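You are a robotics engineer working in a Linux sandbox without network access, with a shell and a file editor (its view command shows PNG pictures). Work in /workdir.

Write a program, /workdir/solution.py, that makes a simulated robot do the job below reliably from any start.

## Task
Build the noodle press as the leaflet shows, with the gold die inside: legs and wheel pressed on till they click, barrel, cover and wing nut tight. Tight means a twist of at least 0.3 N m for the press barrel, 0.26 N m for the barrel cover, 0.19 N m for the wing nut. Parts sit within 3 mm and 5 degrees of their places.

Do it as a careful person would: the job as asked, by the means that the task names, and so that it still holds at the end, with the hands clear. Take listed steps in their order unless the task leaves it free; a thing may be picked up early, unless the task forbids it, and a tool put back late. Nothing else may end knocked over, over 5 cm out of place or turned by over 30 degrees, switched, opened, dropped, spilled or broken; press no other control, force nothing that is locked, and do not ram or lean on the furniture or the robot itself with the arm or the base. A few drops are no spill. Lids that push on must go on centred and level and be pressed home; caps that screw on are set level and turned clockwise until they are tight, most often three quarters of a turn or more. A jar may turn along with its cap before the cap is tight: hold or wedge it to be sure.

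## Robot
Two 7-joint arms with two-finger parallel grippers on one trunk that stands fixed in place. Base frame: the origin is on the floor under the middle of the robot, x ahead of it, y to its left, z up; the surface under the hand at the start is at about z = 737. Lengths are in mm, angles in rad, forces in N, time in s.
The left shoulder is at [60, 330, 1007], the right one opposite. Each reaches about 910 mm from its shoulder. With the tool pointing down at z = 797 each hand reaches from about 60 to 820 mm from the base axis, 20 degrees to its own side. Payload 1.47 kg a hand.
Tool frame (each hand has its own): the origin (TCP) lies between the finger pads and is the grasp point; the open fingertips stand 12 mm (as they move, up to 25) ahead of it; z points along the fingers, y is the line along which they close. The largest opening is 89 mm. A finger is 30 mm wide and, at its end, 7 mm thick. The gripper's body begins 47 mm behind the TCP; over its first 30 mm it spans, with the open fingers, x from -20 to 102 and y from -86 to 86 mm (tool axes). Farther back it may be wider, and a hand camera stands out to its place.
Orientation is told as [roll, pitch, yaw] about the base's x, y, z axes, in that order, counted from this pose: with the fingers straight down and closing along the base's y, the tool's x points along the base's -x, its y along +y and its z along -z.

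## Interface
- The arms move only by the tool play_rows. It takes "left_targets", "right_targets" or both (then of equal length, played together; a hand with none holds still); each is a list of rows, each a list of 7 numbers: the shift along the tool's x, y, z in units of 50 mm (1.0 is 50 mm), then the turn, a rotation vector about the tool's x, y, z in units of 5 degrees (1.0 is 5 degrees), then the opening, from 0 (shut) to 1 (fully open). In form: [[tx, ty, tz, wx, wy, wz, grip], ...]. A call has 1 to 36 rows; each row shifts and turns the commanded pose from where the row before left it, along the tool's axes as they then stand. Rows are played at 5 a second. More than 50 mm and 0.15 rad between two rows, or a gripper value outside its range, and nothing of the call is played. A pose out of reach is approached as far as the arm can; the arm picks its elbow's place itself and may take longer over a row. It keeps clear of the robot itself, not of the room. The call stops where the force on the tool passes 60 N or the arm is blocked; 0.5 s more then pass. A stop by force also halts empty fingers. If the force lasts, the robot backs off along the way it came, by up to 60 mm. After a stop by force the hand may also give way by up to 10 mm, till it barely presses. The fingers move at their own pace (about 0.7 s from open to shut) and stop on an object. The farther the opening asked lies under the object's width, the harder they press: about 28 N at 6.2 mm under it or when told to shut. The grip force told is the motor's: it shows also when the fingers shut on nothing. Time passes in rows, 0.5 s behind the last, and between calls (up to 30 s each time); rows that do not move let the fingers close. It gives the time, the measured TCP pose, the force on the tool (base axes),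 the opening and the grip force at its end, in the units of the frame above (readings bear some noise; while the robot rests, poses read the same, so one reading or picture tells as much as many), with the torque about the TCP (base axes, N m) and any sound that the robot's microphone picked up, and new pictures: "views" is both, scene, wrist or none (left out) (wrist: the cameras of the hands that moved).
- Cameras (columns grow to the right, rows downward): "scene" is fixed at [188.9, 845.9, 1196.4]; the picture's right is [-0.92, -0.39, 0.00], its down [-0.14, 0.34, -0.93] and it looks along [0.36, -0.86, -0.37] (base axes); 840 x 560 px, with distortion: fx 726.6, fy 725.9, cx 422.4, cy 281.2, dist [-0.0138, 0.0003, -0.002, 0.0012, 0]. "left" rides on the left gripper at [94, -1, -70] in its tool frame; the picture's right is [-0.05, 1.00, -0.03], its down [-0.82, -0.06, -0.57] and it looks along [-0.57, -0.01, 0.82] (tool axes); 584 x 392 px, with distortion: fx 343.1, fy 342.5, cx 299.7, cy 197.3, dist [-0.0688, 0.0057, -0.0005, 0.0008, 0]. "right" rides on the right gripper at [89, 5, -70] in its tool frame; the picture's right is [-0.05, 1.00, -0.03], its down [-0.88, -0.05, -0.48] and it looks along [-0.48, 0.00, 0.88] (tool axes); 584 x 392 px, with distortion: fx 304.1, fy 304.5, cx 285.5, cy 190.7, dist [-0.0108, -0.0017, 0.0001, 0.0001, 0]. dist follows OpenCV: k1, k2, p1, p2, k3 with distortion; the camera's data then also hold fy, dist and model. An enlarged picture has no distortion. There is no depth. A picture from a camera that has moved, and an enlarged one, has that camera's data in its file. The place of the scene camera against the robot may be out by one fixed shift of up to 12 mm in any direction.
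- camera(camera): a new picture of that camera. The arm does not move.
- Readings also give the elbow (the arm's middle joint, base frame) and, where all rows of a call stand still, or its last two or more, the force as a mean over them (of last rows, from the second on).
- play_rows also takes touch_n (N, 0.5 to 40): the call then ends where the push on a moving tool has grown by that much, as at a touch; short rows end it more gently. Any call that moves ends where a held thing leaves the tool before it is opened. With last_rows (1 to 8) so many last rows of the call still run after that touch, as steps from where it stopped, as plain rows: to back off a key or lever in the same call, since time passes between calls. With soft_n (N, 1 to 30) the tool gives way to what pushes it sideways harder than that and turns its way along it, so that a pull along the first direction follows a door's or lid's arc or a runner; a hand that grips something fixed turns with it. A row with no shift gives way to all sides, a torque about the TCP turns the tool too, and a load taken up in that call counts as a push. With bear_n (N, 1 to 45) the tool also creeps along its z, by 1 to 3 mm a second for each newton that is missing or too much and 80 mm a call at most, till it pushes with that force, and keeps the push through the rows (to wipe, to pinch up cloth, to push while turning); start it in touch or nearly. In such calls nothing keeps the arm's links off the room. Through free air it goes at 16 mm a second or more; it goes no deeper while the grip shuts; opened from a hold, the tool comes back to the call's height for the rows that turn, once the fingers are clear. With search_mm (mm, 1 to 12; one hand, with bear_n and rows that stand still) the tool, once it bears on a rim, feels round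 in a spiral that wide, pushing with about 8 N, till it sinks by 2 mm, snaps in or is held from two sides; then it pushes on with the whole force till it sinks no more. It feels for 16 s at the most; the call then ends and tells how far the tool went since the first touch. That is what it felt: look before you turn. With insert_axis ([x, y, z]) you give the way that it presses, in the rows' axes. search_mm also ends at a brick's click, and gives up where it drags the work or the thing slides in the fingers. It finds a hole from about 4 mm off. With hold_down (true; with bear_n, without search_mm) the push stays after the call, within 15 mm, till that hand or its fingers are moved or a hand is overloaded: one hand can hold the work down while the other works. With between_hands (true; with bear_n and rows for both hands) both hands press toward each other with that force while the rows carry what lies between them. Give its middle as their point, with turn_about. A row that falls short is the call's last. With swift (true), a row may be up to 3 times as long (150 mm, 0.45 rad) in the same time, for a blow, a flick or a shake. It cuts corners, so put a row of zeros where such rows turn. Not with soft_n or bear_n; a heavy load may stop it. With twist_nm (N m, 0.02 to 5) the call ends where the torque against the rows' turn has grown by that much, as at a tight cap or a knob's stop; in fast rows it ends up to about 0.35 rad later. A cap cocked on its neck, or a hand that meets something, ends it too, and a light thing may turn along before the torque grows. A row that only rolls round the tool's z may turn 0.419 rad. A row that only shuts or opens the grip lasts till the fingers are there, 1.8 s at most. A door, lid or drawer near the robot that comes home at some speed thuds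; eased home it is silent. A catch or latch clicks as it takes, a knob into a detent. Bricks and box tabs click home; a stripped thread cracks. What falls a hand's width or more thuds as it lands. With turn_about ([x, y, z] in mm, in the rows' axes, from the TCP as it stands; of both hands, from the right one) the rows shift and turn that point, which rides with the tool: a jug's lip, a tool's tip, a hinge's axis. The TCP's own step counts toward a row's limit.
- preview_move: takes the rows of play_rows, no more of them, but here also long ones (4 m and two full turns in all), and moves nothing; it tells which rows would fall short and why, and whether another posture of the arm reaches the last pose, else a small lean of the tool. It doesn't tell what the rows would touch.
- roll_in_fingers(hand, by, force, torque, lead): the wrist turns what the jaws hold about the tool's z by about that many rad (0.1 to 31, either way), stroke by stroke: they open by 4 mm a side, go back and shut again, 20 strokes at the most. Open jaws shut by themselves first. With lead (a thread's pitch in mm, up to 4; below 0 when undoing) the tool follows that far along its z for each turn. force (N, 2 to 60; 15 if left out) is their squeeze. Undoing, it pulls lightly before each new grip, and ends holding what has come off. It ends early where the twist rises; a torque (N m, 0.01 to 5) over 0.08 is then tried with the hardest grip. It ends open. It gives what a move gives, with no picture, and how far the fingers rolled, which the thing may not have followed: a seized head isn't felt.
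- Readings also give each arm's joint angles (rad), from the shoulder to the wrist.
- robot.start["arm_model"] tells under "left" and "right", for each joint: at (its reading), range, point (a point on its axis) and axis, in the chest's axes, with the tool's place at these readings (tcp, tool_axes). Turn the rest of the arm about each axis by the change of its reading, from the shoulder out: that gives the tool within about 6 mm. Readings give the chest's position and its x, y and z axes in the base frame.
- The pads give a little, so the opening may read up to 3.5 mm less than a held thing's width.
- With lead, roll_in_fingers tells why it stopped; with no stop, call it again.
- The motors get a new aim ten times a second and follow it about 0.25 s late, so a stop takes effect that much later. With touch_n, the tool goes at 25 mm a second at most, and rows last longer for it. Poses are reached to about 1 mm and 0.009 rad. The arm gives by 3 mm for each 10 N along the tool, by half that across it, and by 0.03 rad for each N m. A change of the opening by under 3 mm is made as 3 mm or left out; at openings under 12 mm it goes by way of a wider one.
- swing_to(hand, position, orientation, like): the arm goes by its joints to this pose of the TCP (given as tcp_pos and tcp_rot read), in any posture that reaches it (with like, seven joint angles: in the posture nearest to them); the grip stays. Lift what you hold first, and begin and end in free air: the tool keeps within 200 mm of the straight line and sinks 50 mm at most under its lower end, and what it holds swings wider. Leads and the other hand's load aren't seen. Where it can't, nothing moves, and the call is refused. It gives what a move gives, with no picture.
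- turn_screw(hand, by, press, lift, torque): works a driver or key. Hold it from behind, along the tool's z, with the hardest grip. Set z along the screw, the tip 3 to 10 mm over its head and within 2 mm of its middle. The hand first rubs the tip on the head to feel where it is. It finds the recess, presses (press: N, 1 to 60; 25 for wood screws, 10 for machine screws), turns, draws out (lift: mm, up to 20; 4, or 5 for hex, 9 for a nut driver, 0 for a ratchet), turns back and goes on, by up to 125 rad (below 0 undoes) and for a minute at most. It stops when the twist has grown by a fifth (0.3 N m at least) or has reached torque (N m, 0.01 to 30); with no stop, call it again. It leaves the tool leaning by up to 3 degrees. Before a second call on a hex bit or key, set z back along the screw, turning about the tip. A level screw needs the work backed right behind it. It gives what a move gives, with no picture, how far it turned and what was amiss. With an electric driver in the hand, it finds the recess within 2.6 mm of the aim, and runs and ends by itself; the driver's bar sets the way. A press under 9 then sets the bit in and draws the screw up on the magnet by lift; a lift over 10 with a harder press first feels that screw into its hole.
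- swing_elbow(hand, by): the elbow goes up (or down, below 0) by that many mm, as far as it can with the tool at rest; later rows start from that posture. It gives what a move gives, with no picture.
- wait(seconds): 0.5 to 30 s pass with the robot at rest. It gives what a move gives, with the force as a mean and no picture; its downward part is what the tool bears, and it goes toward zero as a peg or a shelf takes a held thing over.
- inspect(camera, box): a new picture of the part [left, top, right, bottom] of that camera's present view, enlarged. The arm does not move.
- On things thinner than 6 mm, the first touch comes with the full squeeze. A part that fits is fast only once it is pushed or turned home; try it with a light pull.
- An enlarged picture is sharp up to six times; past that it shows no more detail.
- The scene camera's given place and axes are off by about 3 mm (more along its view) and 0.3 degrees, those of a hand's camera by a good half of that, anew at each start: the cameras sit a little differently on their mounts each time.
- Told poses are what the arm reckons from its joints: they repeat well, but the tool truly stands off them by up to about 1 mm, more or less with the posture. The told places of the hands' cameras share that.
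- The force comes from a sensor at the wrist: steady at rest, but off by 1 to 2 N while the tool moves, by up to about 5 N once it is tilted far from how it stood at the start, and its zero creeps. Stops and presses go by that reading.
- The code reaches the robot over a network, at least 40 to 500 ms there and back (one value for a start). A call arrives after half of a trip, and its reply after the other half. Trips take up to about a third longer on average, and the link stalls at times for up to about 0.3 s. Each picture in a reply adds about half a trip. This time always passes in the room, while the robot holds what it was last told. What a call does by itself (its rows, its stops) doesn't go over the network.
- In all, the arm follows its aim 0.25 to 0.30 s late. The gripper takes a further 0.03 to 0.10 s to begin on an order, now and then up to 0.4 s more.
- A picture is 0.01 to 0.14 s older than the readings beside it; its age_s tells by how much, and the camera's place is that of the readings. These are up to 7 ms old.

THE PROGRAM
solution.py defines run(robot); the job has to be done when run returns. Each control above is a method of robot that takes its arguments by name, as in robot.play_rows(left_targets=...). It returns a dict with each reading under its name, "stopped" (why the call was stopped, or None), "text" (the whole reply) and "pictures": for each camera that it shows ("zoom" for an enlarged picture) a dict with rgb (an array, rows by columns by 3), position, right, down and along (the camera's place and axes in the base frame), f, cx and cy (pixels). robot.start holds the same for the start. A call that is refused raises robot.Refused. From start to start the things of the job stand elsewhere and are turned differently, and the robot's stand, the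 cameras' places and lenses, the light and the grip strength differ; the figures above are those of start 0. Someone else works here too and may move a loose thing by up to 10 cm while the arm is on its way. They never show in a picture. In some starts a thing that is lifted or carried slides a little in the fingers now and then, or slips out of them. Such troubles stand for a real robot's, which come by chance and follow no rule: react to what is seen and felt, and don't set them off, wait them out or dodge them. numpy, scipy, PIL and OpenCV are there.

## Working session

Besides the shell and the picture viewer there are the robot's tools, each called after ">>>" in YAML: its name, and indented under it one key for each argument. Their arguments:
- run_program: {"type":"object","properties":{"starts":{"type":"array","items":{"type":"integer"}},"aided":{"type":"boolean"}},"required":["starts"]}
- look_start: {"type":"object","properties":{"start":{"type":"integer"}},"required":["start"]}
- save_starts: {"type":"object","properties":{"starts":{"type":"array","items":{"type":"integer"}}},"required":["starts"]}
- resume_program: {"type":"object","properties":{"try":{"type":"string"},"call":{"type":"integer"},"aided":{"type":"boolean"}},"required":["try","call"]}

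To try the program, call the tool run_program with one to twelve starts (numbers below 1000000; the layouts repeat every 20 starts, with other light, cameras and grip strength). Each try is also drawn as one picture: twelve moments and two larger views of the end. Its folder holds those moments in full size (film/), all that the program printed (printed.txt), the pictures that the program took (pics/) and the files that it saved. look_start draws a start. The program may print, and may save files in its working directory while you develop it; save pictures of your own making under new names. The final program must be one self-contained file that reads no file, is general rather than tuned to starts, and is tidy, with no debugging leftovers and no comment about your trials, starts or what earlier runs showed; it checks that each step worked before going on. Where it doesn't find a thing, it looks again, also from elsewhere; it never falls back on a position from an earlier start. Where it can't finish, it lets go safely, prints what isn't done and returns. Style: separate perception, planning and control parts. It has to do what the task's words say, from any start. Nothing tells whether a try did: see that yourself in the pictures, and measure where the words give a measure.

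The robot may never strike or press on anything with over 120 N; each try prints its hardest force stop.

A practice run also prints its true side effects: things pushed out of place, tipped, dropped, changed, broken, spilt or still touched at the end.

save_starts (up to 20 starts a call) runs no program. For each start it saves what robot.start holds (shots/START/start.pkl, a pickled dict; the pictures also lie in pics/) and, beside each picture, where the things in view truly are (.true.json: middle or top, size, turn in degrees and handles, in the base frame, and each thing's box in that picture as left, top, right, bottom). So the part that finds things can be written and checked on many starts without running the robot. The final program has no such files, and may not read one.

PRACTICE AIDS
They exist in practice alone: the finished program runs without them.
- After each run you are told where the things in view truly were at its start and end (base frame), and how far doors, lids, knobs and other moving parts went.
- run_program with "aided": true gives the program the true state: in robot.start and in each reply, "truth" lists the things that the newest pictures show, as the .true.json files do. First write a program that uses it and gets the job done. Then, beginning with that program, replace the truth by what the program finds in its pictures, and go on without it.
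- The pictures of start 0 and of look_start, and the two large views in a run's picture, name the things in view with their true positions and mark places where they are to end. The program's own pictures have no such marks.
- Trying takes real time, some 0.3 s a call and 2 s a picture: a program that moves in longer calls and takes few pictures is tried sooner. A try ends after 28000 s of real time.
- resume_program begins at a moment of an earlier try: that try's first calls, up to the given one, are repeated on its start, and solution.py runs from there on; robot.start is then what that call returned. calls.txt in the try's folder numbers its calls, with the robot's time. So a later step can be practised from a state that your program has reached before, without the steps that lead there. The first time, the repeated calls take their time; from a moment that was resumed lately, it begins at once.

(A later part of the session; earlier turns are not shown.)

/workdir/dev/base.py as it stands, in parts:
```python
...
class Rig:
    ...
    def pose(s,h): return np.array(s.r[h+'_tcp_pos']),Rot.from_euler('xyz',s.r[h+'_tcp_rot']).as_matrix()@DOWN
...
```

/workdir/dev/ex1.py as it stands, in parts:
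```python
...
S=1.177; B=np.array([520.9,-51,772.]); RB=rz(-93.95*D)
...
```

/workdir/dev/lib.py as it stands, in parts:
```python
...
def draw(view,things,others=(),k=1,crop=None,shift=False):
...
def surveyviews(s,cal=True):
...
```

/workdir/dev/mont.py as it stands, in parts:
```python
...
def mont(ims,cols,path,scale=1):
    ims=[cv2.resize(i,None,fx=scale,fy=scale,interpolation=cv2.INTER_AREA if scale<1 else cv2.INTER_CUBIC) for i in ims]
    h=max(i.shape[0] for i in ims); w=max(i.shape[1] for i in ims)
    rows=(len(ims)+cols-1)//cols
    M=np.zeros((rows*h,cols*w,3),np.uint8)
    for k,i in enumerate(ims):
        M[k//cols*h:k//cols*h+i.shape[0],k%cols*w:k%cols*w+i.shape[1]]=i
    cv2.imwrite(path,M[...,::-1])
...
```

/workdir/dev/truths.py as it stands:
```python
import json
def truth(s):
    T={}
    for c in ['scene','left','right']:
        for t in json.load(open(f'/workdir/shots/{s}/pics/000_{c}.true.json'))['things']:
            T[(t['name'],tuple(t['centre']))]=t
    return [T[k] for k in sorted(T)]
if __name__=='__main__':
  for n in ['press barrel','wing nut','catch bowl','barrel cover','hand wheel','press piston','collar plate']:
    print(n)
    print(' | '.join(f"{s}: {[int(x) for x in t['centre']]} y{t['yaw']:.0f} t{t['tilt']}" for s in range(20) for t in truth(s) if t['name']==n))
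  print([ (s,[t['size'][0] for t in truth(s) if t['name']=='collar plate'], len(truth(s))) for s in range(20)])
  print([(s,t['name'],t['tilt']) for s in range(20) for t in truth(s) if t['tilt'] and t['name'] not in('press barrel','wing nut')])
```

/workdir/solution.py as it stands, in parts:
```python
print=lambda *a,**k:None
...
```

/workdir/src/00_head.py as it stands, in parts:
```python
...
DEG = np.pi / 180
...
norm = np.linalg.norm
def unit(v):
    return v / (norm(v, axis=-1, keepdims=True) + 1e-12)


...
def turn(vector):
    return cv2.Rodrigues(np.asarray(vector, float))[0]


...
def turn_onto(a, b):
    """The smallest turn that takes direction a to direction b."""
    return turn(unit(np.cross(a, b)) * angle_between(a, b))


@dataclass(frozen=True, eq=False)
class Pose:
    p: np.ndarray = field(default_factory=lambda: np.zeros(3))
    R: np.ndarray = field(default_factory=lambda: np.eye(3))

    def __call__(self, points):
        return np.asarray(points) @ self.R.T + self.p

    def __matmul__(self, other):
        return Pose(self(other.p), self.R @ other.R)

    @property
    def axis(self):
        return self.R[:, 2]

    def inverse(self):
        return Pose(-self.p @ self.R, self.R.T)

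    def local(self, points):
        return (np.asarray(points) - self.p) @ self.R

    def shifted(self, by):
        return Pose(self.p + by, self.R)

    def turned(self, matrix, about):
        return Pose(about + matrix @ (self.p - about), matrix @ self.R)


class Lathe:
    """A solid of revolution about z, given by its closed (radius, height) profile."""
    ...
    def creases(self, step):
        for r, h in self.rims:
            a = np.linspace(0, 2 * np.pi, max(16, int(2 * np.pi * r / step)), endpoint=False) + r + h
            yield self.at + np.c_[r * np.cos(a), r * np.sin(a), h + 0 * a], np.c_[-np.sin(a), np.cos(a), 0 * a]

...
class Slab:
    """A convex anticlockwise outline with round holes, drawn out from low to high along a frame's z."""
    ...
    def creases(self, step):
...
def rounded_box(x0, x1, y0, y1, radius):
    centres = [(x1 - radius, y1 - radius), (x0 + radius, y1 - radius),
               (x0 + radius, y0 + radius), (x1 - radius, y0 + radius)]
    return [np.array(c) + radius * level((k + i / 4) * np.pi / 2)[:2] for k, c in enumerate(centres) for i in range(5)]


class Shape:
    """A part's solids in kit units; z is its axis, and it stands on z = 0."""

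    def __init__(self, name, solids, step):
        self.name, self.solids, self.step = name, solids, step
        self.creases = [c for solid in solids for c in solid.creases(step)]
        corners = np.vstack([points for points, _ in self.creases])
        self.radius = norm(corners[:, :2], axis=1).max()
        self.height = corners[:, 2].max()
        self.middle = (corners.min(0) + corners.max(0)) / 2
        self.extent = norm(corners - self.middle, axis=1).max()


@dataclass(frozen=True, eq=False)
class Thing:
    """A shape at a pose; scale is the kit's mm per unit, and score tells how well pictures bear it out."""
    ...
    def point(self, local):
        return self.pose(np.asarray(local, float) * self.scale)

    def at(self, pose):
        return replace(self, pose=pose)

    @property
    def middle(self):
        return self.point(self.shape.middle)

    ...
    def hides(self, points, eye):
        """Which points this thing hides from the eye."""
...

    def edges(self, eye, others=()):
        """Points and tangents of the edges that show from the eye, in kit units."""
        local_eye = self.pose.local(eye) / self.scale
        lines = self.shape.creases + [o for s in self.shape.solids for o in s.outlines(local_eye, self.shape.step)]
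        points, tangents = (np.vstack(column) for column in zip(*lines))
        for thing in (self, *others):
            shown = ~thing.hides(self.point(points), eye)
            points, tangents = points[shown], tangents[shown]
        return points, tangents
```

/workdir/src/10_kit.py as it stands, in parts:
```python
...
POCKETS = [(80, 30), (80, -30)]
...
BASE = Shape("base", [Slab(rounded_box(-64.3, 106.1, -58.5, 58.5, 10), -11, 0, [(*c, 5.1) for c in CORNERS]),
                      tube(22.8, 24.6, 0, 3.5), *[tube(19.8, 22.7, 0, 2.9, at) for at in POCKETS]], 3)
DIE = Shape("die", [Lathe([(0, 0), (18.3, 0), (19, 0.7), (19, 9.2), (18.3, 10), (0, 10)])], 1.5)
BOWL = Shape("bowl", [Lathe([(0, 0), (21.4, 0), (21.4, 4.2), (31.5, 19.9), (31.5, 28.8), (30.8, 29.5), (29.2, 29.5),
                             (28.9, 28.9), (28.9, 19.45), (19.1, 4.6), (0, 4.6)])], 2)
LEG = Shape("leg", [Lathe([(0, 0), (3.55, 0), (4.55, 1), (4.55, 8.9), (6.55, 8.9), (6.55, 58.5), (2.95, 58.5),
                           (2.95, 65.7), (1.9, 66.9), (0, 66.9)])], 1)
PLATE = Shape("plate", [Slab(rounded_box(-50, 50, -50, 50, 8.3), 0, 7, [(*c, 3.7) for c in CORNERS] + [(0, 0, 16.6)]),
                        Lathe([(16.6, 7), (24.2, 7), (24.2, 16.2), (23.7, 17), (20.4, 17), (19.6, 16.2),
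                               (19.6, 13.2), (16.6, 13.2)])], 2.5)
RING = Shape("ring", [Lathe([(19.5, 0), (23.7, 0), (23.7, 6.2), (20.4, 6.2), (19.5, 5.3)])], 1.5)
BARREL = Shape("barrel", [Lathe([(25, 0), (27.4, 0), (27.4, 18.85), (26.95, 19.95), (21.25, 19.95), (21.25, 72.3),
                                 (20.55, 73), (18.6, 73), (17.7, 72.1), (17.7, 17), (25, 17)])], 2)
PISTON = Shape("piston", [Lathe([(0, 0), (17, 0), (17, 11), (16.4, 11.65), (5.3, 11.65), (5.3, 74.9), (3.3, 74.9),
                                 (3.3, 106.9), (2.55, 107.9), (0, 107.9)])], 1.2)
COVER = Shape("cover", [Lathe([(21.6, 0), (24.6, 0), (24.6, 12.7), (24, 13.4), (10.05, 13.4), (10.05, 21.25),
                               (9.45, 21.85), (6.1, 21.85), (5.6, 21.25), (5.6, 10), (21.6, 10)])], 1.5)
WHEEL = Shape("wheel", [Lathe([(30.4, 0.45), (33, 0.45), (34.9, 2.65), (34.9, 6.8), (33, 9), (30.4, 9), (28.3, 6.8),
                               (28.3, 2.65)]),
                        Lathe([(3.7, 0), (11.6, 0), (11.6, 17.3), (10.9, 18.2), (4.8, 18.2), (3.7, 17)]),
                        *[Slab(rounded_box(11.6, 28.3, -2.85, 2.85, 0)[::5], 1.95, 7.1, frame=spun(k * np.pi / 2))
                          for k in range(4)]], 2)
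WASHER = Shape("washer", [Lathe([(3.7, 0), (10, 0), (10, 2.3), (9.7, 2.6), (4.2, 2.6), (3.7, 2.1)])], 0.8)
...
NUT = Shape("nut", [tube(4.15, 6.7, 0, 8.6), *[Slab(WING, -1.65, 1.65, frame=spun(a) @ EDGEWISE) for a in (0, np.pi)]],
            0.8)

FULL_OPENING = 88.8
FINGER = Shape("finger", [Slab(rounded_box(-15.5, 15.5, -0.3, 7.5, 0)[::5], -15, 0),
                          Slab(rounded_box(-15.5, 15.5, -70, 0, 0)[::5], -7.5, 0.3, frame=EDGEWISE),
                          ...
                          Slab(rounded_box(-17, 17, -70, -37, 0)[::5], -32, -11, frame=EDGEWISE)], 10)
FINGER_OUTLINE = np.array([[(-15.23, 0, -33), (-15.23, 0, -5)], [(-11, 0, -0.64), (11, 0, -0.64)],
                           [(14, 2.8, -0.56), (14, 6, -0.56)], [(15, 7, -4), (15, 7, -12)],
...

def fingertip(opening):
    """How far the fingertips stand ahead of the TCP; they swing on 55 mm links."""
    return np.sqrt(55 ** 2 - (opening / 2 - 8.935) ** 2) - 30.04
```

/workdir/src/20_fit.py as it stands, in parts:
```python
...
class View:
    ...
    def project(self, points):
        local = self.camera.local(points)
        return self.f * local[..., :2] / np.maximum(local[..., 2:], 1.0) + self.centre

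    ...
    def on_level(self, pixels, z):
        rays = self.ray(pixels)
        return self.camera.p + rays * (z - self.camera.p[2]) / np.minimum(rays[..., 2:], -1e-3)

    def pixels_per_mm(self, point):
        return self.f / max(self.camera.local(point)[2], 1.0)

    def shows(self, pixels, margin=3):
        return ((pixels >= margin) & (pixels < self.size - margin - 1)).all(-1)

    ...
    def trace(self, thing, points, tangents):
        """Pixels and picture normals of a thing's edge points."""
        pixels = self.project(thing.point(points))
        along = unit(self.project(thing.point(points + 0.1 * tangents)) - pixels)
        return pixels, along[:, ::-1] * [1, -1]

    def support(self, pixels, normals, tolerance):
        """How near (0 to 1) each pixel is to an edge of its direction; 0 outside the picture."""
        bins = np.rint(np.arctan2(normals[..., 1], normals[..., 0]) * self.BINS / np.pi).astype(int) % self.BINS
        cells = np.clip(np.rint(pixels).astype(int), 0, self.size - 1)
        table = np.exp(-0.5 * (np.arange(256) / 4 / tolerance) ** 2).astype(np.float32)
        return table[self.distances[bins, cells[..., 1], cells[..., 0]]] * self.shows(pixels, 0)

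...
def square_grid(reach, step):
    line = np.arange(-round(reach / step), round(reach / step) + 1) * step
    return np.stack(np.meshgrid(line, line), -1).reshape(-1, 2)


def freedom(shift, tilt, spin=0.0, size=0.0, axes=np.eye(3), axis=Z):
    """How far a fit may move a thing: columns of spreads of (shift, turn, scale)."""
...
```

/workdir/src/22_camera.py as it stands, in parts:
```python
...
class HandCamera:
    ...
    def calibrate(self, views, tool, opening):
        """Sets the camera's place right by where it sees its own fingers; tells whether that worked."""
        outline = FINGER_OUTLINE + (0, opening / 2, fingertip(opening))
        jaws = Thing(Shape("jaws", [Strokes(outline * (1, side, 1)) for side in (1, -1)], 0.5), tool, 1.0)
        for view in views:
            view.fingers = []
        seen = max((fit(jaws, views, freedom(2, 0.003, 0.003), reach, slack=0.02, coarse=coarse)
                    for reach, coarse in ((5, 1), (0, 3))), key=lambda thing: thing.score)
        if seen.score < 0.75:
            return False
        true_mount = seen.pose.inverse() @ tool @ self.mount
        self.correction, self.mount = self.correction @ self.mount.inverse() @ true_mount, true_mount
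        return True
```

View /workdir/pics/m.png

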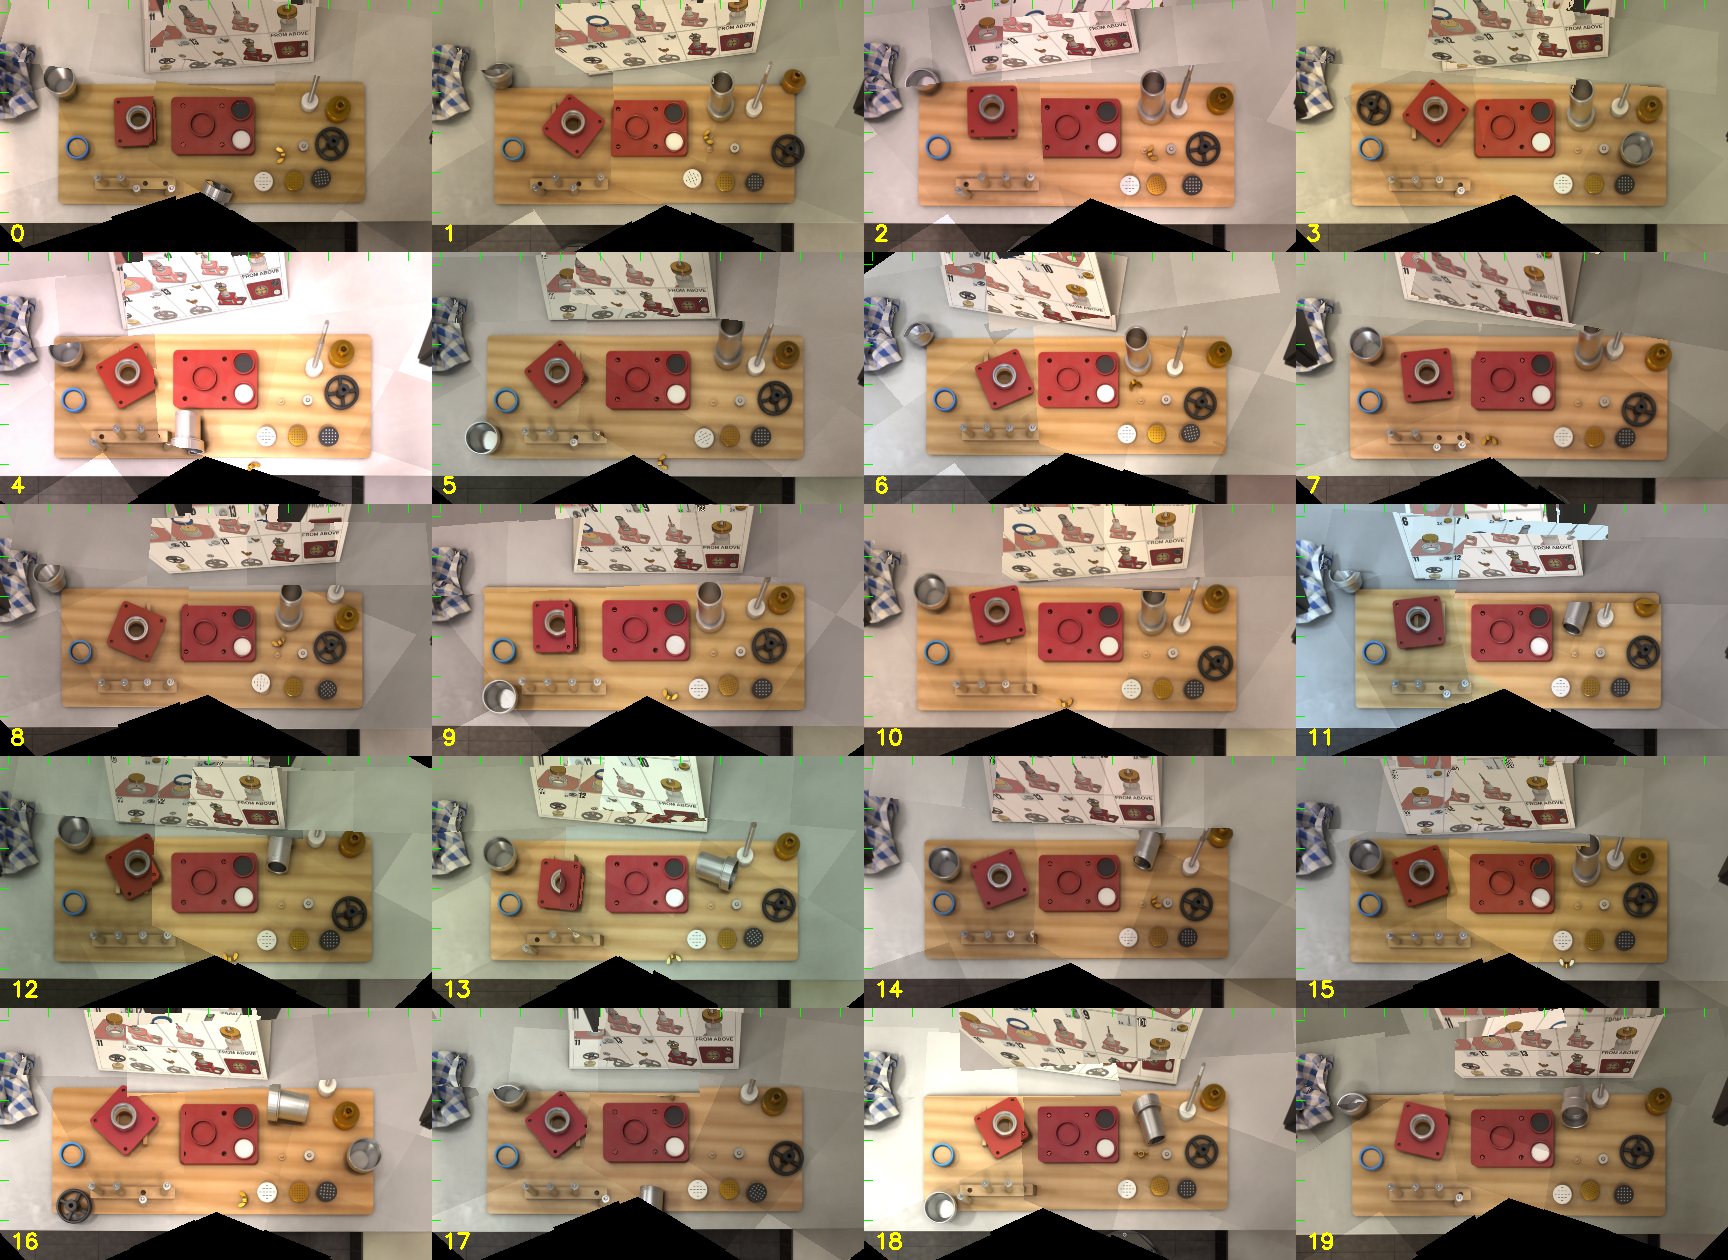

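```bash
cd /workdir && python - <<'E'
s=open('src/00_head.py').read()
old=s[s.index('class Shape:'):s.index('@dataclass(frozen=True, eq=False)\nclass Thing')]
new='''class Shape:
    """A part's solids in kit units. It stands on z = 0, and looks the same after each period of spin (0: round)."""

    def __init__(self, name, solids, step, period=0.0):
        self.name, self.solids, self.step, self.period = name, solids, step, period
        self.creases = [c for solid in solids for c in solid.creases(step)]
        self.corners = np.vstack([points for points, _ in self.creases])
        self.radius = norm(self.corners[:, :2], axis=1).max()
        self.height = self.corners[:, 2].max()
        self.middle = np.round((self.corners.min(0) + self.corners.max(0)) / 2 * (1, 1, 10)) / (1, 1, 10)
        self.extent = norm(self.corners - self.middle, axis=1).max()


'''
s=s.replace(old,new)
s=s.replace('''    @property
    def extent(self):''','''    @property
    def corners(self):
        return self.point(self.shape.corners)

    @property
    def extent(self):''')
s=s.replace('''        return replace(self, pose=pose)
''','''        return replace(self, pose=pose)

    def shifted(self, by):
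        return self.at(self.pose.shifted(by))
''')
open('src/00_head.py','w').write(s)
s=open('src/10_kit.py').read()
s=s.replace("for at in POCKETS]], 3)","for at in POCKETS]], 3, 2 * np.pi)").replace("(16.6, 13.2)])], 2.5)","(16.6, 13.2)])], 2.5, np.pi / 2)").replace("for k in range(4)]], 2)","for k in range(4)]], 2, np.pi / 2)").replace("            0.8)\n","            0.8, np.pi)\n")
s=s.replace("\nFULL_OPENING",'''PEG = Shape("peg", [Lathe([(0, 0), (6.5, 0), (6.5, 6), (2.9, 6), (2.9, 13), (0, 13)])], 0.8)
LEAFLET = Shape("leaflet", [Slab(rounded_box(-210, 210, 0, 297, 0)[::5], -1, 0, frame=Pose(R=turn(X * 62 * DEG)))], 8,
                2 * np.pi)

FULL_OPENING''',1)
open('src/10_kit.py','w').write(s)
E
cat > src/24_search.py <<'E'


def showing(views, thing):
    """The views in which a good part of the thing lies."""
    return [v for v in views if v.shows(v.project(thing.corners[::5])).mean() > 0.15]


def agreement(thing, views, tolerance, others=()):
    """The share of a thing's edges that lie within about tolerance mm of a like edge in the views."""
    marks = [np.zeros(10)]
    for view in views:
        pixels, normals = view.trace(thing, *thing.edges(view.camera.p, [*others, *view.fingers]))
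        shown = view.shows(pixels)
        marks.append(view.support(pixels[shown], normals[shown], tolerance * view.pixels_per_mm(thing.middle)))
    return np.concatenate(marks).mean()


def covered(view, things, margin):
    """A mask of the pixels within margin of these things."""
    mask = np.zeros(view.size[::-1], np.uint8)
    for thing in things:
        hull = cv2.convexHull(np.clip(view.project(thing.corners), -3e4, 3e4).astype(np.int32))
        cv2.fillConvexPoly(mask, hull, 1)
    return cv2.dilate(mask, np.ones((2 * margin + 1,) * 2)) > 0


def colour(thing, views, others=()):
    """A thing's colour as shares of red, green and blue, and its brightness against what lies around it."""
    inside, ratios = [], []
    for view in views:
        reach = 1.5 * thing.extent * view.pixels_per_mm(thing.middle)
        pixels = np.rint(view.project(thing.middle) + square_grid(reach, reach / 16)).astype(int)
        pixels = pixels[view.shows(pixels)]
        pixels = pixels[~covered(view, [*others, *view.fingers], 1)[pixels[:, 1], pixels[:, 0]]]
        on = thing.hides(view.camera.p + 2000 * view.ray(pixels), view.camera.p)
        if on.sum() > 8 and (~on).sum() > 8:
            rgb = view.rgb[pixels[:, 1], pixels[:, 0]] + 1.0
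            inside.append(rgb[on] / rgb[on].sum(1, keepdims=True))
            ratios.append(np.median(rgb[on].sum(1)) / np.median(rgb[~on].sum(1)))
    return (np.median(np.vstack(inside), 0), np.median(ratios)) if inside else (np.full(3, 1 / 3), 1.0)


def paint(thing, views, others=()):
    """The name of a thing's colour."""
    (red, green, blue), brightness = colour(thing, views, others)
    if blue > 1.4 * red:
        return "blue"
    if red > 2 * green:
        return "red"
    if blue < 0.45 * green:
        return "gold"
    return "black" if brightness < 0.7 else "white"


def free_edges(view, height, region, known, cell):
    """Rays, normals and lengths of the view's edges that lie in the region and on no known thing."""
    places, normals, strengths = view.edgels
    ground = view.on_level(places, height)
    columns, rows = np.clip(np.rint(places).astype(int), 0, view.size - 1).T
    chosen = np.nonzero(region(ground) & ~covered(view, [*known, *view.fingers], 3)[rows, columns])[0]
    pixel = view.camera.local(ground)[:, 2] / view.f
    thin = max(1, int(cell / np.median(pixel[chosen]))) if len(chosen) else 1
    chosen = chosen[::thin]
    return view.ray(places[chosen]), normals[chosen], (strengths * pixel * thin)[chosen]


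def vote(view, thing, edges, cell, count):
    """The thing at its likeliest level shifts: each edge in the view votes with each like edge of the thing."""
    rays, normals, lengths = edges
    eye = view.camera.p
    centred = thing.shifted(view.on_level(view.project(eye + 100 * rays.mean(0)), thing.middle[2]) - thing.middle)
    points, tangents = centred.edges(eye)
    points, tangents = (column[::max(1, len(points) // 70)] for column in (points, tangents))
    own, seen = np.nonzero(np.abs(view.trace(centred, points, tangents)[1] @ normals.T) > 0.975)
    if len(own) == 0:
        return []
    world = thing.point(points)[own]
    shifts = eye[:2] + rays[seen, :2] * (world[:, 2:] - eye[2]) / rays[seen, 2:] - world[:, :2]
    corner = shifts.min(0) - 5 * cell
    cells = np.rint((shifts - corner) / cell).astype(int)
    size = cells.max(0) + 6
    tally = np.bincount(cells @ (size[1], 1), lengths[seen], size.prod()).reshape(size).astype(np.float32)
    tally = cv2.GaussianBlur(tally, (0, 0), 0.8) - 0.7 * cv2.blur(tally, (9, 9))
    peaks = np.argwhere((tally == cv2.dilate(tally, np.ones((9, 9)))) & (tally > 0.4 * tally.max()))
    peaks = peaks[np.argsort(-tally[tuple(peaks.T)])[:count]]
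    return [replace(thing.shifted([*(corner + cell * peak), 0]), score=tally[tuple(peak)] / len(points) / cell)
            for peak in peaks]


def rests(shape):
    """The ways in which a shape may rest, as lists of turns: the common ones first."""
    def round_about(step, period=2 * np.pi):
        return [turn(Z * a) for a in np.arange(0, max(period, 0.01) - 1e-6, step)]

    step = min(15 * DEG, 8 / shape.extent)
    standing = round_about(step, shape.period)
    leaning = [a @ turn(X * 15 * DEG) @ a.T @ s for a in round_about(np.pi / 3) for s in standing]
    lying = [a @ turn(X * np.pi / 2) for a in round_about(step)]
    propped = [a @ turn(slope) @ turn(X * np.pi / 2) for a in round_about(step)
               for slope in (0.35 * X, -0.35 * X, 0.4 * Y, -0.4 * Y)[:4 if shape.period else 2]]
    if shape.height < 1.1 * shape.radius:
        return standing, leaning
    return standing + lying, leaning[:6] + propped


def apart(a, b):
    """Whether two things are far enough from each other to be two."""
    return norm((a.middle - b.middle)[:2]) > 0.6 * (a.shape.radius + b.shape.radius) * a.scale


def proposals(models, views, region, known, count):
    """The likeliest places of any of the models, each with the view that suggests it."""
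    cell = np.clip(models[0].extent / 25, 1.0, 4.0)
    found = []
    for view in views:
        edges = free_edges(view, models[0].corners[:, 2].min(), region, known, cell)
        if len(edges[0]) > 20:
            found += [(thing, view) for model in models for thing in vote(view, model, edges, cell, count)]
    found = sorted((f for f in found if region(f[0].middle)), key=lambda f: -f[0].score)[:12 * count]
    chosen = []
    for thing, view in sorted(found, key=lambda f: -f[0].score * agreement(f[0], [f[1]], 0.7 * cell) ** 2):
        if sum(not apart(thing, other) for other, _ in chosen) < 2:
            chosen.append((thing, view))
    return chosen[:2 * count]


def confirm(guess, source, views, known):
    """A proposal moved along its line of sight to where all the views agree, and fitted to them."""
    sight = (guess.middle - source.camera.p) / (guess.middle - source.camera.p)[2]
    views = showing(views, guess)
    rises = np.arange(-14, 20, 2.0)
    merit = -1e-3 * np.abs(rises)
    for view in views:
        points, tangents = guess.edges(view.camera.p, [*known, *view.fingers])
        pixels = view.project(guess.point(points) + rises[:, None, None] * sight)
        merit += view.support(pixels, view.trace(guess, points, tangents)[1], view.pixels_per_mm(guess.middle)).sum(1)
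    thing = guess.shifted(rises[merit.argmax()] * sight)
    for coarse in (1.5, 0.8):
        spread = freedom(3, 0.1, 0.1 * bool(thing.shape.period), axis=thing.pose.axis)
        thing = fit(thing, views, spread, 3, known, slack=0.7, coarse=coarse)
    return thing
E
cat > dev/a.py <<'E'
from lib import *
Bs=pickle.load(open('dev/bases.pkl','rb'))
N=dict(plate='collar plate',wheel='hand wheel',barrel='press barrel',bowl='catch bowl',cover='barrel cover',piston='press piston',die='noodle die',ring='sealing ring',leg='press leg',washer='washer',nut='wing nut',peg='-')
for s in map(int,sys.argv[1:]):
    V,T=surveyviews(s); base=Thing(BASE,Pose(*Bs[s][:2]),Bs[s][2]*1.007); W=V['A']+V['B']; floor=base.point((0,0,-11))[2]
    region=lambda P:(np.abs(base.pose.local(P)[...,:2]-(0,-40))<(480,240)).all(-1)
    known=[base]
    for S,n in((PLATE,1),(WHEEL,1),(BARREL,1),(BOWL,1),(COVER,1),(PISTON,1),(DIE,3),(RING,1),(LEG,4),(WASHER,1),(NUT,1),(PEG,1)):
        t0=time.time(); got=[]; F=[]
        for tier,turns in enumerate(rests(S)):
            M=[Thing(S,Pose(R=R),base.scale) for R in turns]; M=[m.shifted(Z*(floor-m.corners[:,2].min())) for m in M]
            P=proposals(M,W,region,known,n+2); t1=time.time()
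            F+=[confirm(g,v,W,known) for g,v in P]; F.sort(key=lambda f:-f.score); got=[]
            for f in F:
                if all(apart(f,g) for g in got): got.append(f)
            if len(got)>=n and got[n-1].score>.5: break
        tr=[t for t in T if N[S.name] in t['name']]
        o=[]
        for f in got[:n+1]:
            t=min(tr,key=lambda t:norm(t['centre']-f.middle)) if tr else dict(centre=0,tilt=0); e=f.middle-t['centre']; c=colour(f,showing(W,f),known)
            o.append('%.2f %s t%.0f/%.0f %s %.2f'%(f.score,e.round(1),f.tilt/DEG,t['tilt'],c[0],c[1]) if norm(e)<10 else 'X%.2f'%f.score)
        print(s,S.name,tier,'%.1f %.1f'%(t1-t0,time.time()-t1),*o); known+=got[:n]
E
time python dev/a.py 1 4
```

```text
1 plate 0 3.0 1.3 0.59 [-0.9 -1.1 -4.2] t0/0 [0.55 0.24 0.2 ] 0.73 X0.28
1 wheel 0 1.8 0.9 0.74 [ 0.7 -0.4  0.3] t0/0 [0.38 0.34 0.28] 0.37 X0.29
1 barrel 0 5.1 0.9 0.79 [ 0.3 -0.6  1.7] t0/0 [0.42 0.34 0.24] 0.77 X0.46
1 bowl 1 2.2 0.6 0.71 [-0.7 -1.9  0.3] t13/13 [0.37 0.34 0.29] 0.67 X0.40
1 cover 0 0.4 0.7 0.59 [ 0.4 -0.5  1.8] t7/12 [0.53 0.36 0.11] 0.56 X0.45
1 piston 0 4.4 0.7 0.79 [ 0.4 -0.1  1.8] t0/0 [0.37 0.34 0.28] 1.44 X0.44
1 die 0 0.4 1.0 0.82 [1.1 0.2 3. ] t1/0 [0.51 0.38 0.11] 0.80 0.80 [0.7 0.1 3. ] t0/0 [0.36 0.35 0.29] 1.93 X0.61 0.60 [ 2.4 -0.4 -2.8] t4/0 [0.37 0.34 0.29] 0.48
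1 ring 0 0.4 0.9 0.76 [-1.  -1.5 -0.4] t1/0 [0.24 0.35 0.41] 0.94 X0.42
1 leg 1 14.3 0.8 0.74 [-1.3  0.3 -0.2] t0/0 [0.44 0.34 0.22] 0.78 0.65 [-2.1  0.2 -1.3] t2/0 [0.38 0.34 0.28] 1.00 X0.58 X0.53 X0.48
1 washer 0 0.3 0.8 0.70 [ 0.8 -0.3  1.4] t1/0 [0.37 0.34 0.29] 1.42 X0.38
1 nut 0 7.9 1.0 0.67 [-0.3 -0.4 -0.8] t88/90 [0.51 0.37 0.12] 0.88 X0.35
1 peg 0 7.4 0.6 X0.69 X0.49
4 plate 0 3.0 0.7 0.65 [ 0.3 -0.6 -3. ] t0/0 [0.53 0.24 0.22] 0.82 X0.16
4 wheel 0 1.8 1.3 0.82 [-0.4 -0.2  0.3] t0/0 [0.36 0.32 0.32] 0.42 X0.32
4 barrel 0 4.7 0.5 X0.54 X0.34
4 bowl 0 0.4 0.9 0.70 [-0.5 -1.2  0.4] t0/0 [0.35 0.32 0.33] 0.74 X0.30
4 cover 0 0.4 0.8 0.78 [-0.5 -0.7 -0.4] t0/0 [0.53 0.36 0.11] 0.84 X0.31
4 piston 0 4.5 0.7 0.71 [-0.6 -1.1  1.7] t0/0 [0.35 0.33 0.32] 1.11 X0.34
4 die 0 0.5 1.0 0.79 [ 0.5 -0.3  3.3] t0/0 [0.35 0.32 0.33] 0.47 0.76 [-0.  -0.7  2.8] t1/0 [0.49 0.36 0.14] 0.99 0.63 [0.5 0.5 1.5] t0/0 [0.33 0.33 0.33] 1.15 X0.59
4 ring 0 0.3 0.8 0.74 [ 0.1 -0.3 -1. ] t0/0 [0.21 0.32 0.48] 0.98 X0.30
4 leg 1 13.5 1.7 0.79 [0.  0.4 0.4] t0/0 [0.44 0.33 0.23] 0.77 0.77 [-0.1 -0.8 -1.4] t1/0 [0.44 0.33 0.23] 0.74 0.76 [ 0.5 -0.1  1.1] t0/0 [0.44 0.33 0.23] 0.76 X0.67 X0.48
4 washer 0 0.3 0.7 0.72 [-0.1 -1.2 -0.8] t0/0 [0.33 0.33 0.33] 1.27 X0.48
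4 nut 1 29.1 0.6 X0.54 X0.35
4 peg 0 7.0 0.5 X0.65 X0.32
real	2m15.217s
user	2m29.410s
sys	0m0.368s
```

```bash
cd /workdir && cat > dev/b.py <<'E'
from lib import *
Bs=pickle.load(open('dev/bases.pkl','rb'))
N={'hand wheel':WHEEL,'press barrel':BARREL,'catch bowl':BOWL,'barrel cover':COVER,'gold noodle die':DIE,'white noodle die':DIE,'black noodle die':DIE,'sealing ring':RING,'washer':WASHER,'collar plate':PLATE,'press leg':LEG}
res={}
for s in range(0,20,2):
    V,T=surveyviews(s); sc=np.mean([t['size'][0]/100 for t in T if t['name']=='collar plate']+[t['size'][2]/108.3 for t in T if t['name']=='press piston'])
    for i,h in enumerate(HANDS):
        A=[];b=[];nm=[]
        for v in V['A'][9*i:9*i+9]+V['B'][9*i:9*i+9]:
            for t in T:
                if t['name'] not in N or t['tilt']: continue
                S=N[t['name']]; g=Thing(S,Pose(np.array([*t['centre'][:2],(t['centre'][2]+np.mean(t['foot_top_z']))/2-S.middle[2]*sc]),turn(Z*t['yaw']*DEG)),sc)
                if v.shows(v.project(g.corners)).mean()<.8: continue
                f=fit(g,[v],freedom([3,3,.01],0,axes=turn_onto(Z,unit(g.middle-v.camera.p))),reach=5,slack=.01)
                if f.score<.55: continue
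                l=v.camera.local(g.middle); m=v.camera.local(f.middle); x,y=l[:2]/l[2]
                A+=[[-x*y,1+x*x,-y,x],[-1-y*y,x*y,x,y]]; b+=list(m[:2]/m[2]-[x,y]); nm.append((t['name'],l[2],v.camera.R))
        A=np.array(A);b=np.array(b); w=np.ones(len(b))
        for _ in range(5): x=np.linalg.lstsq(A*w[:,None],b*w,rcond=None)[0]; r=b-A@x; w=1/np.hypot(1,r/.002)
        print(s,h,len(b),np.degrees(x[:3]),'f %.2f%%'%(x[3]*100),'rms mm',round(np.std(r)*430,2))
        for (n,dd,R),q in zip(nm,r.reshape(-1,2)): res.setdefault(n,[]).append(R[:,:2]@q*dd)
for n in res: print(n,len(res[n]),np.mean(res[n],0),np.std(res[n],0))
E
time python dev/b.py
```

```text
0 left 12 [ 0.18 -0.06  0.09] f -0.20% rms mm 0.35
0 right 22 [0.05 0.35 0.35] f -0.76% rms mm 0.71
2 left 26 [ 0.14 -0.25  0.06] f -0.65% rms mm 0.57
2 right 16 [0.2  0.16 0.14] f -0.51% rms mm 0.38
4 left 18 [ 0.14 -0.09 -0.12] f -0.31% rms mm 0.37
4 right 16 [-0.2  -0.24 -0.26] f -0.02% rms mm 0.38
6 left 12 [ 0.18 -0.16 -0.01] f -0.20% rms mm 0.82
6 right 10 [-0.23 -0.18 -0.1 ] f -0.07% rms mm 0.3
8 left 14 [-0.29  0.12  0.16] f -0.04% rms mm 0.72
8 right 24 [0.3  0.   0.12] f 0.20% rms mm 0.59
10 left 20 [-0.12 -0.    0.2 ] f -0.43% rms mm 0.78
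10 right 22 [-0.08 -0.27  0.11] f 0.06% rms mm 0.34
12 left 14 [ 0.02 -0.38 -0.07] f -0.59% rms mm 0.66
12 right 14 [-0.04  0.17 -0.06] f -0.15% rms mm 0.24
14 left 18 [-0.35  0.09  0.05] f -0.08% rms mm 0.4
14 right 18 [-0.19  0.14 -0.15] f -0.71% rms mm 0.53
16 left 8 [-0.16 -0.22  0.07] f 0.42% rms mm 0.11
16 right 18 [-0.04  0.13 -0.11] f -0.28% rms mm 0.37
18 left 26 [ 0.07 -0.02  0.25] f -0.53% rms mm 0.37
18 right 16 [-0.38 -0.23  0.18] f -0.26% rms mm 0.5
press leg 49 [-0.04  0.09  0.01] [0.3  0.34 0.15]
sealing ring 15 [-0.57  0.16 -0.  ] [0.8  0.44 0.19]
catch bowl 12 [0.17 0.12 0.17] [0.71 0.44 0.3 ]
gold noodle die 14 [-0.04  0.07 -0.03] [0.28 0.31 0.13]
washer 21 [ 0.09  0.06 -0.02] [0.37 0.33 0.12]
black noodle die 10 [ 0.17 -0.11  0.08] [0.26 0.36 0.11]
barrel cover 15 [-0.03  0.2  -0.05] [0.53 0.48 0.18]
hand wheel 14 [ 0.05  0.21 -0.01] [0.32 0.5  0.16]
white noodle die 13 [-0.08  0.15 -0.  ] [0.51 0.42 0.04]
collar plate 4 [ 0.57 -0.02 -0.08] [0.27 0.53 0.04]
press barrel 5 [-0.15  0.03  0.05] [0.57 0.39 0.11]
real	0m14.741s
user	0m14.199s
sys	0m0.417s
```

```bash
cd /workdir && python - <<'E'
s=open('src/10_kit.py').read()
old=s[s.index('FINGER_OUTLINE'):s.index('\n\ndef fingertip')]
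s=s.replace(old,'''FINGER_OUTLINE = np.array([[(-16, 0.33, -33), (-16, 0.33, -5)], [(-11.7, 0.33, -0.05), (10.4, 0.33, -0.05)],
                           [(13.45, 3.1, 0.03), (13.45, 6.4, 0.03)], [(14.45, 7.38, -3.5), (14.45, 7.38, -11.5)],
                           [(11.8, 10.36, -17.5), (11.8, 10.43, -33)]])
''')
open('src/10_kit.py','w').write(s)
s=open('src/22_camera.py').read()
s=s.replace("freedom(2, 0.003, 0.003)","freedom(2, 0.001, 0.001)")
open('src/22_camera.py','w').write(s)
s=open('src/00_head.py').read()
s=s.replace('''    def edges(self, eye, others=()):
        """Points and tangents of the edges that show from the eye, in kit units."""''','''    def edges(self, eye, others=(), most=2000):
        """Points and tangents of the edges that show from the eye, in kit units."""''')
s=s.replace('''        for thing in (self, *others):
            shown''','''        thin = max(1, len(points) // most)
        points, tangents = points[::thin], tangents[::thin]
        for thing in (self, *others):
            shown''')
open('src/00_head.py','w').write(s)
s=open('src/24_search.py').read()
s=s.replace('''    points, tangents = centred.edges(eye)
    points, tangents = (column[::max(1, len(points) // 70)] for column in (points, tangents))
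''','''    points, tangents = centred.edges(eye, most=110)
''')
open('src/24_search.py','w').write(s)
s=open('dev/a.py').read()
s=s.replace("            o.append(","            if norm(e)>=10 and f.score>.45 and S is not PEG: ims+=[cv2.putText(draw(v,[f],known,k=2,crop=220),'%d %s %.2f'%(s,S.name,f.score),(3,15),0,.5,(0,255,255),1) for v in showing(W,f)[:3]]\n            o.append(").replace("for s in map","ims=[]\nfor s in map")+"mont(ims,8,'pics/m.png')\n"
s=s.replace("print(s,S.name","if tier or 'X' in ''.join(o[:n]): print(s,S.name")
open('dev/a.py','w').write(s)
E
OMP_NUM_THREADS=1 OPENBLAS_NUM_THREADS=1 python -m cProfile -s cumtime dev/a.py 1 4 | head -48 | cut -c1-150
```

```text
1 bowl 1 2.6 0.7 0.71 [-0.9 -1.8  0.5] t13/13 [0.37 0.34 0.29] 0.66 X0.45
1 die 0 0.4 0.9 0.82 [1.3 0.1 3. ] t1/0 [0.51 0.38 0.11] 0.78 0.80 [ 1.  -0.1  2.9] t0/0 [0.36 0.35 0.29] 1.93 X0.61 X0.58
1 leg 1 16.7 1.3 0.74 [-1.   0.3  0. ] t0/0 [0.45 0.34 0.22] 0.77 0.64 [-1.1 -0.1 -3.8] t2/0 [0.44 0.34 0.23] 0.83 0.51 [ 7.1  6.  -3.1] t19/0 [0.44 0
1 peg 0 9.0 0.6 X0.62 X0.59
4 barrel 1 13.0 0.9 0.49 [ 0.5 -1.4 -1.7] t93/97 [0.37 0.32 0.31] 0.90 X0.39
4 die 0 0.5 0.9 0.79 [ 0.9 -0.7  2.8] t0/0 [0.35 0.32 0.33] 0.46 0.76 [ 0.1 -1.   2.8] t1/0 [0.5  0.36 0.14] 0.98 X0.60 X0.53
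4 leg 1 15.6 1.8 0.79 [-0.  -0.4 -0.6] t0/0 [0.44 0.33 0.23] 0.76 0.77 [ 0.  -0.5 -0.6] t0/0 [0.44 0.33 0.22] 0.75 0.76 [ 0.4 -0.9  0.6] t0/0 [0.44 0.
4 nut 1 34.1 0.3 X0.56 X0.48
4 peg 0 8.6 0.5 X0.70 X0.38
         32551958 function calls (32523999 primitive calls) in 160.621 seconds

   Ordered by: cumulative time

   ncalls  tottime  percall  cumtime  percall filename:lineno(function)
    404/1    0.005    0.000  161.011  161.011 {built-in method builtins.exec}
        1    0.014    0.014  161.011  161.011 a.py:1(<module>)
       29    0.218    0.008  132.278    4.561 24_search.py:110(proposals)
    24132   44.864    0.002  123.891    0.005 24_search.py:67(vote)
  1299719   37.382    0.000   37.382    0.000 {method 'reduce' of 'numpy.ufunc' objects}
    30659    1.268    0.000   30.048    0.001 00_head.py:254(edges)
      204    0.072    0.000   26.240    0.129 24_search.py:126(confirm)
      416    1.411    0.003   24.023    0.058 20_fit.py:140(fit)
    25897    0.069    0.000   20.434    0.001 {method 'min' of 'numpy.ndarray' objects}
    25897    0.029    0.000   20.365    0.001 _methods.py:45(_amin)
    64348    1.679    0.000   17.454    0.000 00_head.py:244(hides)
   147074    0.298    0.000   17.249    0.000 fromnumeric.py:51(_wrapfunc)
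    49388    0.078    0.000   15.760    0.000 fromnumeric.py:2018(nonzero)
    49388   15.532    0.000   15.532    0.000 {method 'nonzero' of 'numpy.ndarray' objects}
    56821    0.071    0.000    9.713    0.000 {method 'max' of 'numpy.ndarray' objects}
    56821    0.032    0.000    9.642    0.000 _methods.py:41(_amax)
   204473    3.252    0.000    8.498    0.000 00_head.py:107(outlines)
    17942    4.500    0.000    6.038    0.000 20_fit.py:98(match)
    33311    3.963    0.000    4.951    0.000 00_head.py:120(blocks)
     3487    0.766    0.000    4.709    0.001 20_fit.py:77(support)
    82282    1.500    0.000    4.639    0.000 numeric.py:1556(cross)
     1044    0.249    0.000    4.344    0.004 24_search.py:55(free_edges)
   331589    1.174    0.000    3.997    0.000 00_head.py:30(unit)
    23445    2.148    0.000    3.992    0.000 00_head.py:160(blocks)
   453214    1.762    0.000    3.858    0.000 _linalg.py:2623(norm)
     1496    0.643    0.000    3.843    0.003 20_fit.py:84(best_shift)
  221/213    0.005    0.000    3.790    0.018 functools.py:1009(__get__)
246912/235788    0.194    0.000    3.657    0.000 {built-in method builtins.sorted}
   488597    1.085    0.000    3.516    0.000 00_head.py:219(point)
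    44195    0.501    0.000    3.205    0.000 20_fit.py:71(trace)
   246846    0.780    0.000    2.752    0.000 numeric.py:1482(moveaxis)
     1236    0.004    0.000    2.425    0.002 24_search.py:120(<lambda>)
     1236    0.031    0.000    2.421    0.002 24_search.py:8(agreement)
   489303    2.262    0.000    2.317    0.000 00_head.py:69(__call__)
```

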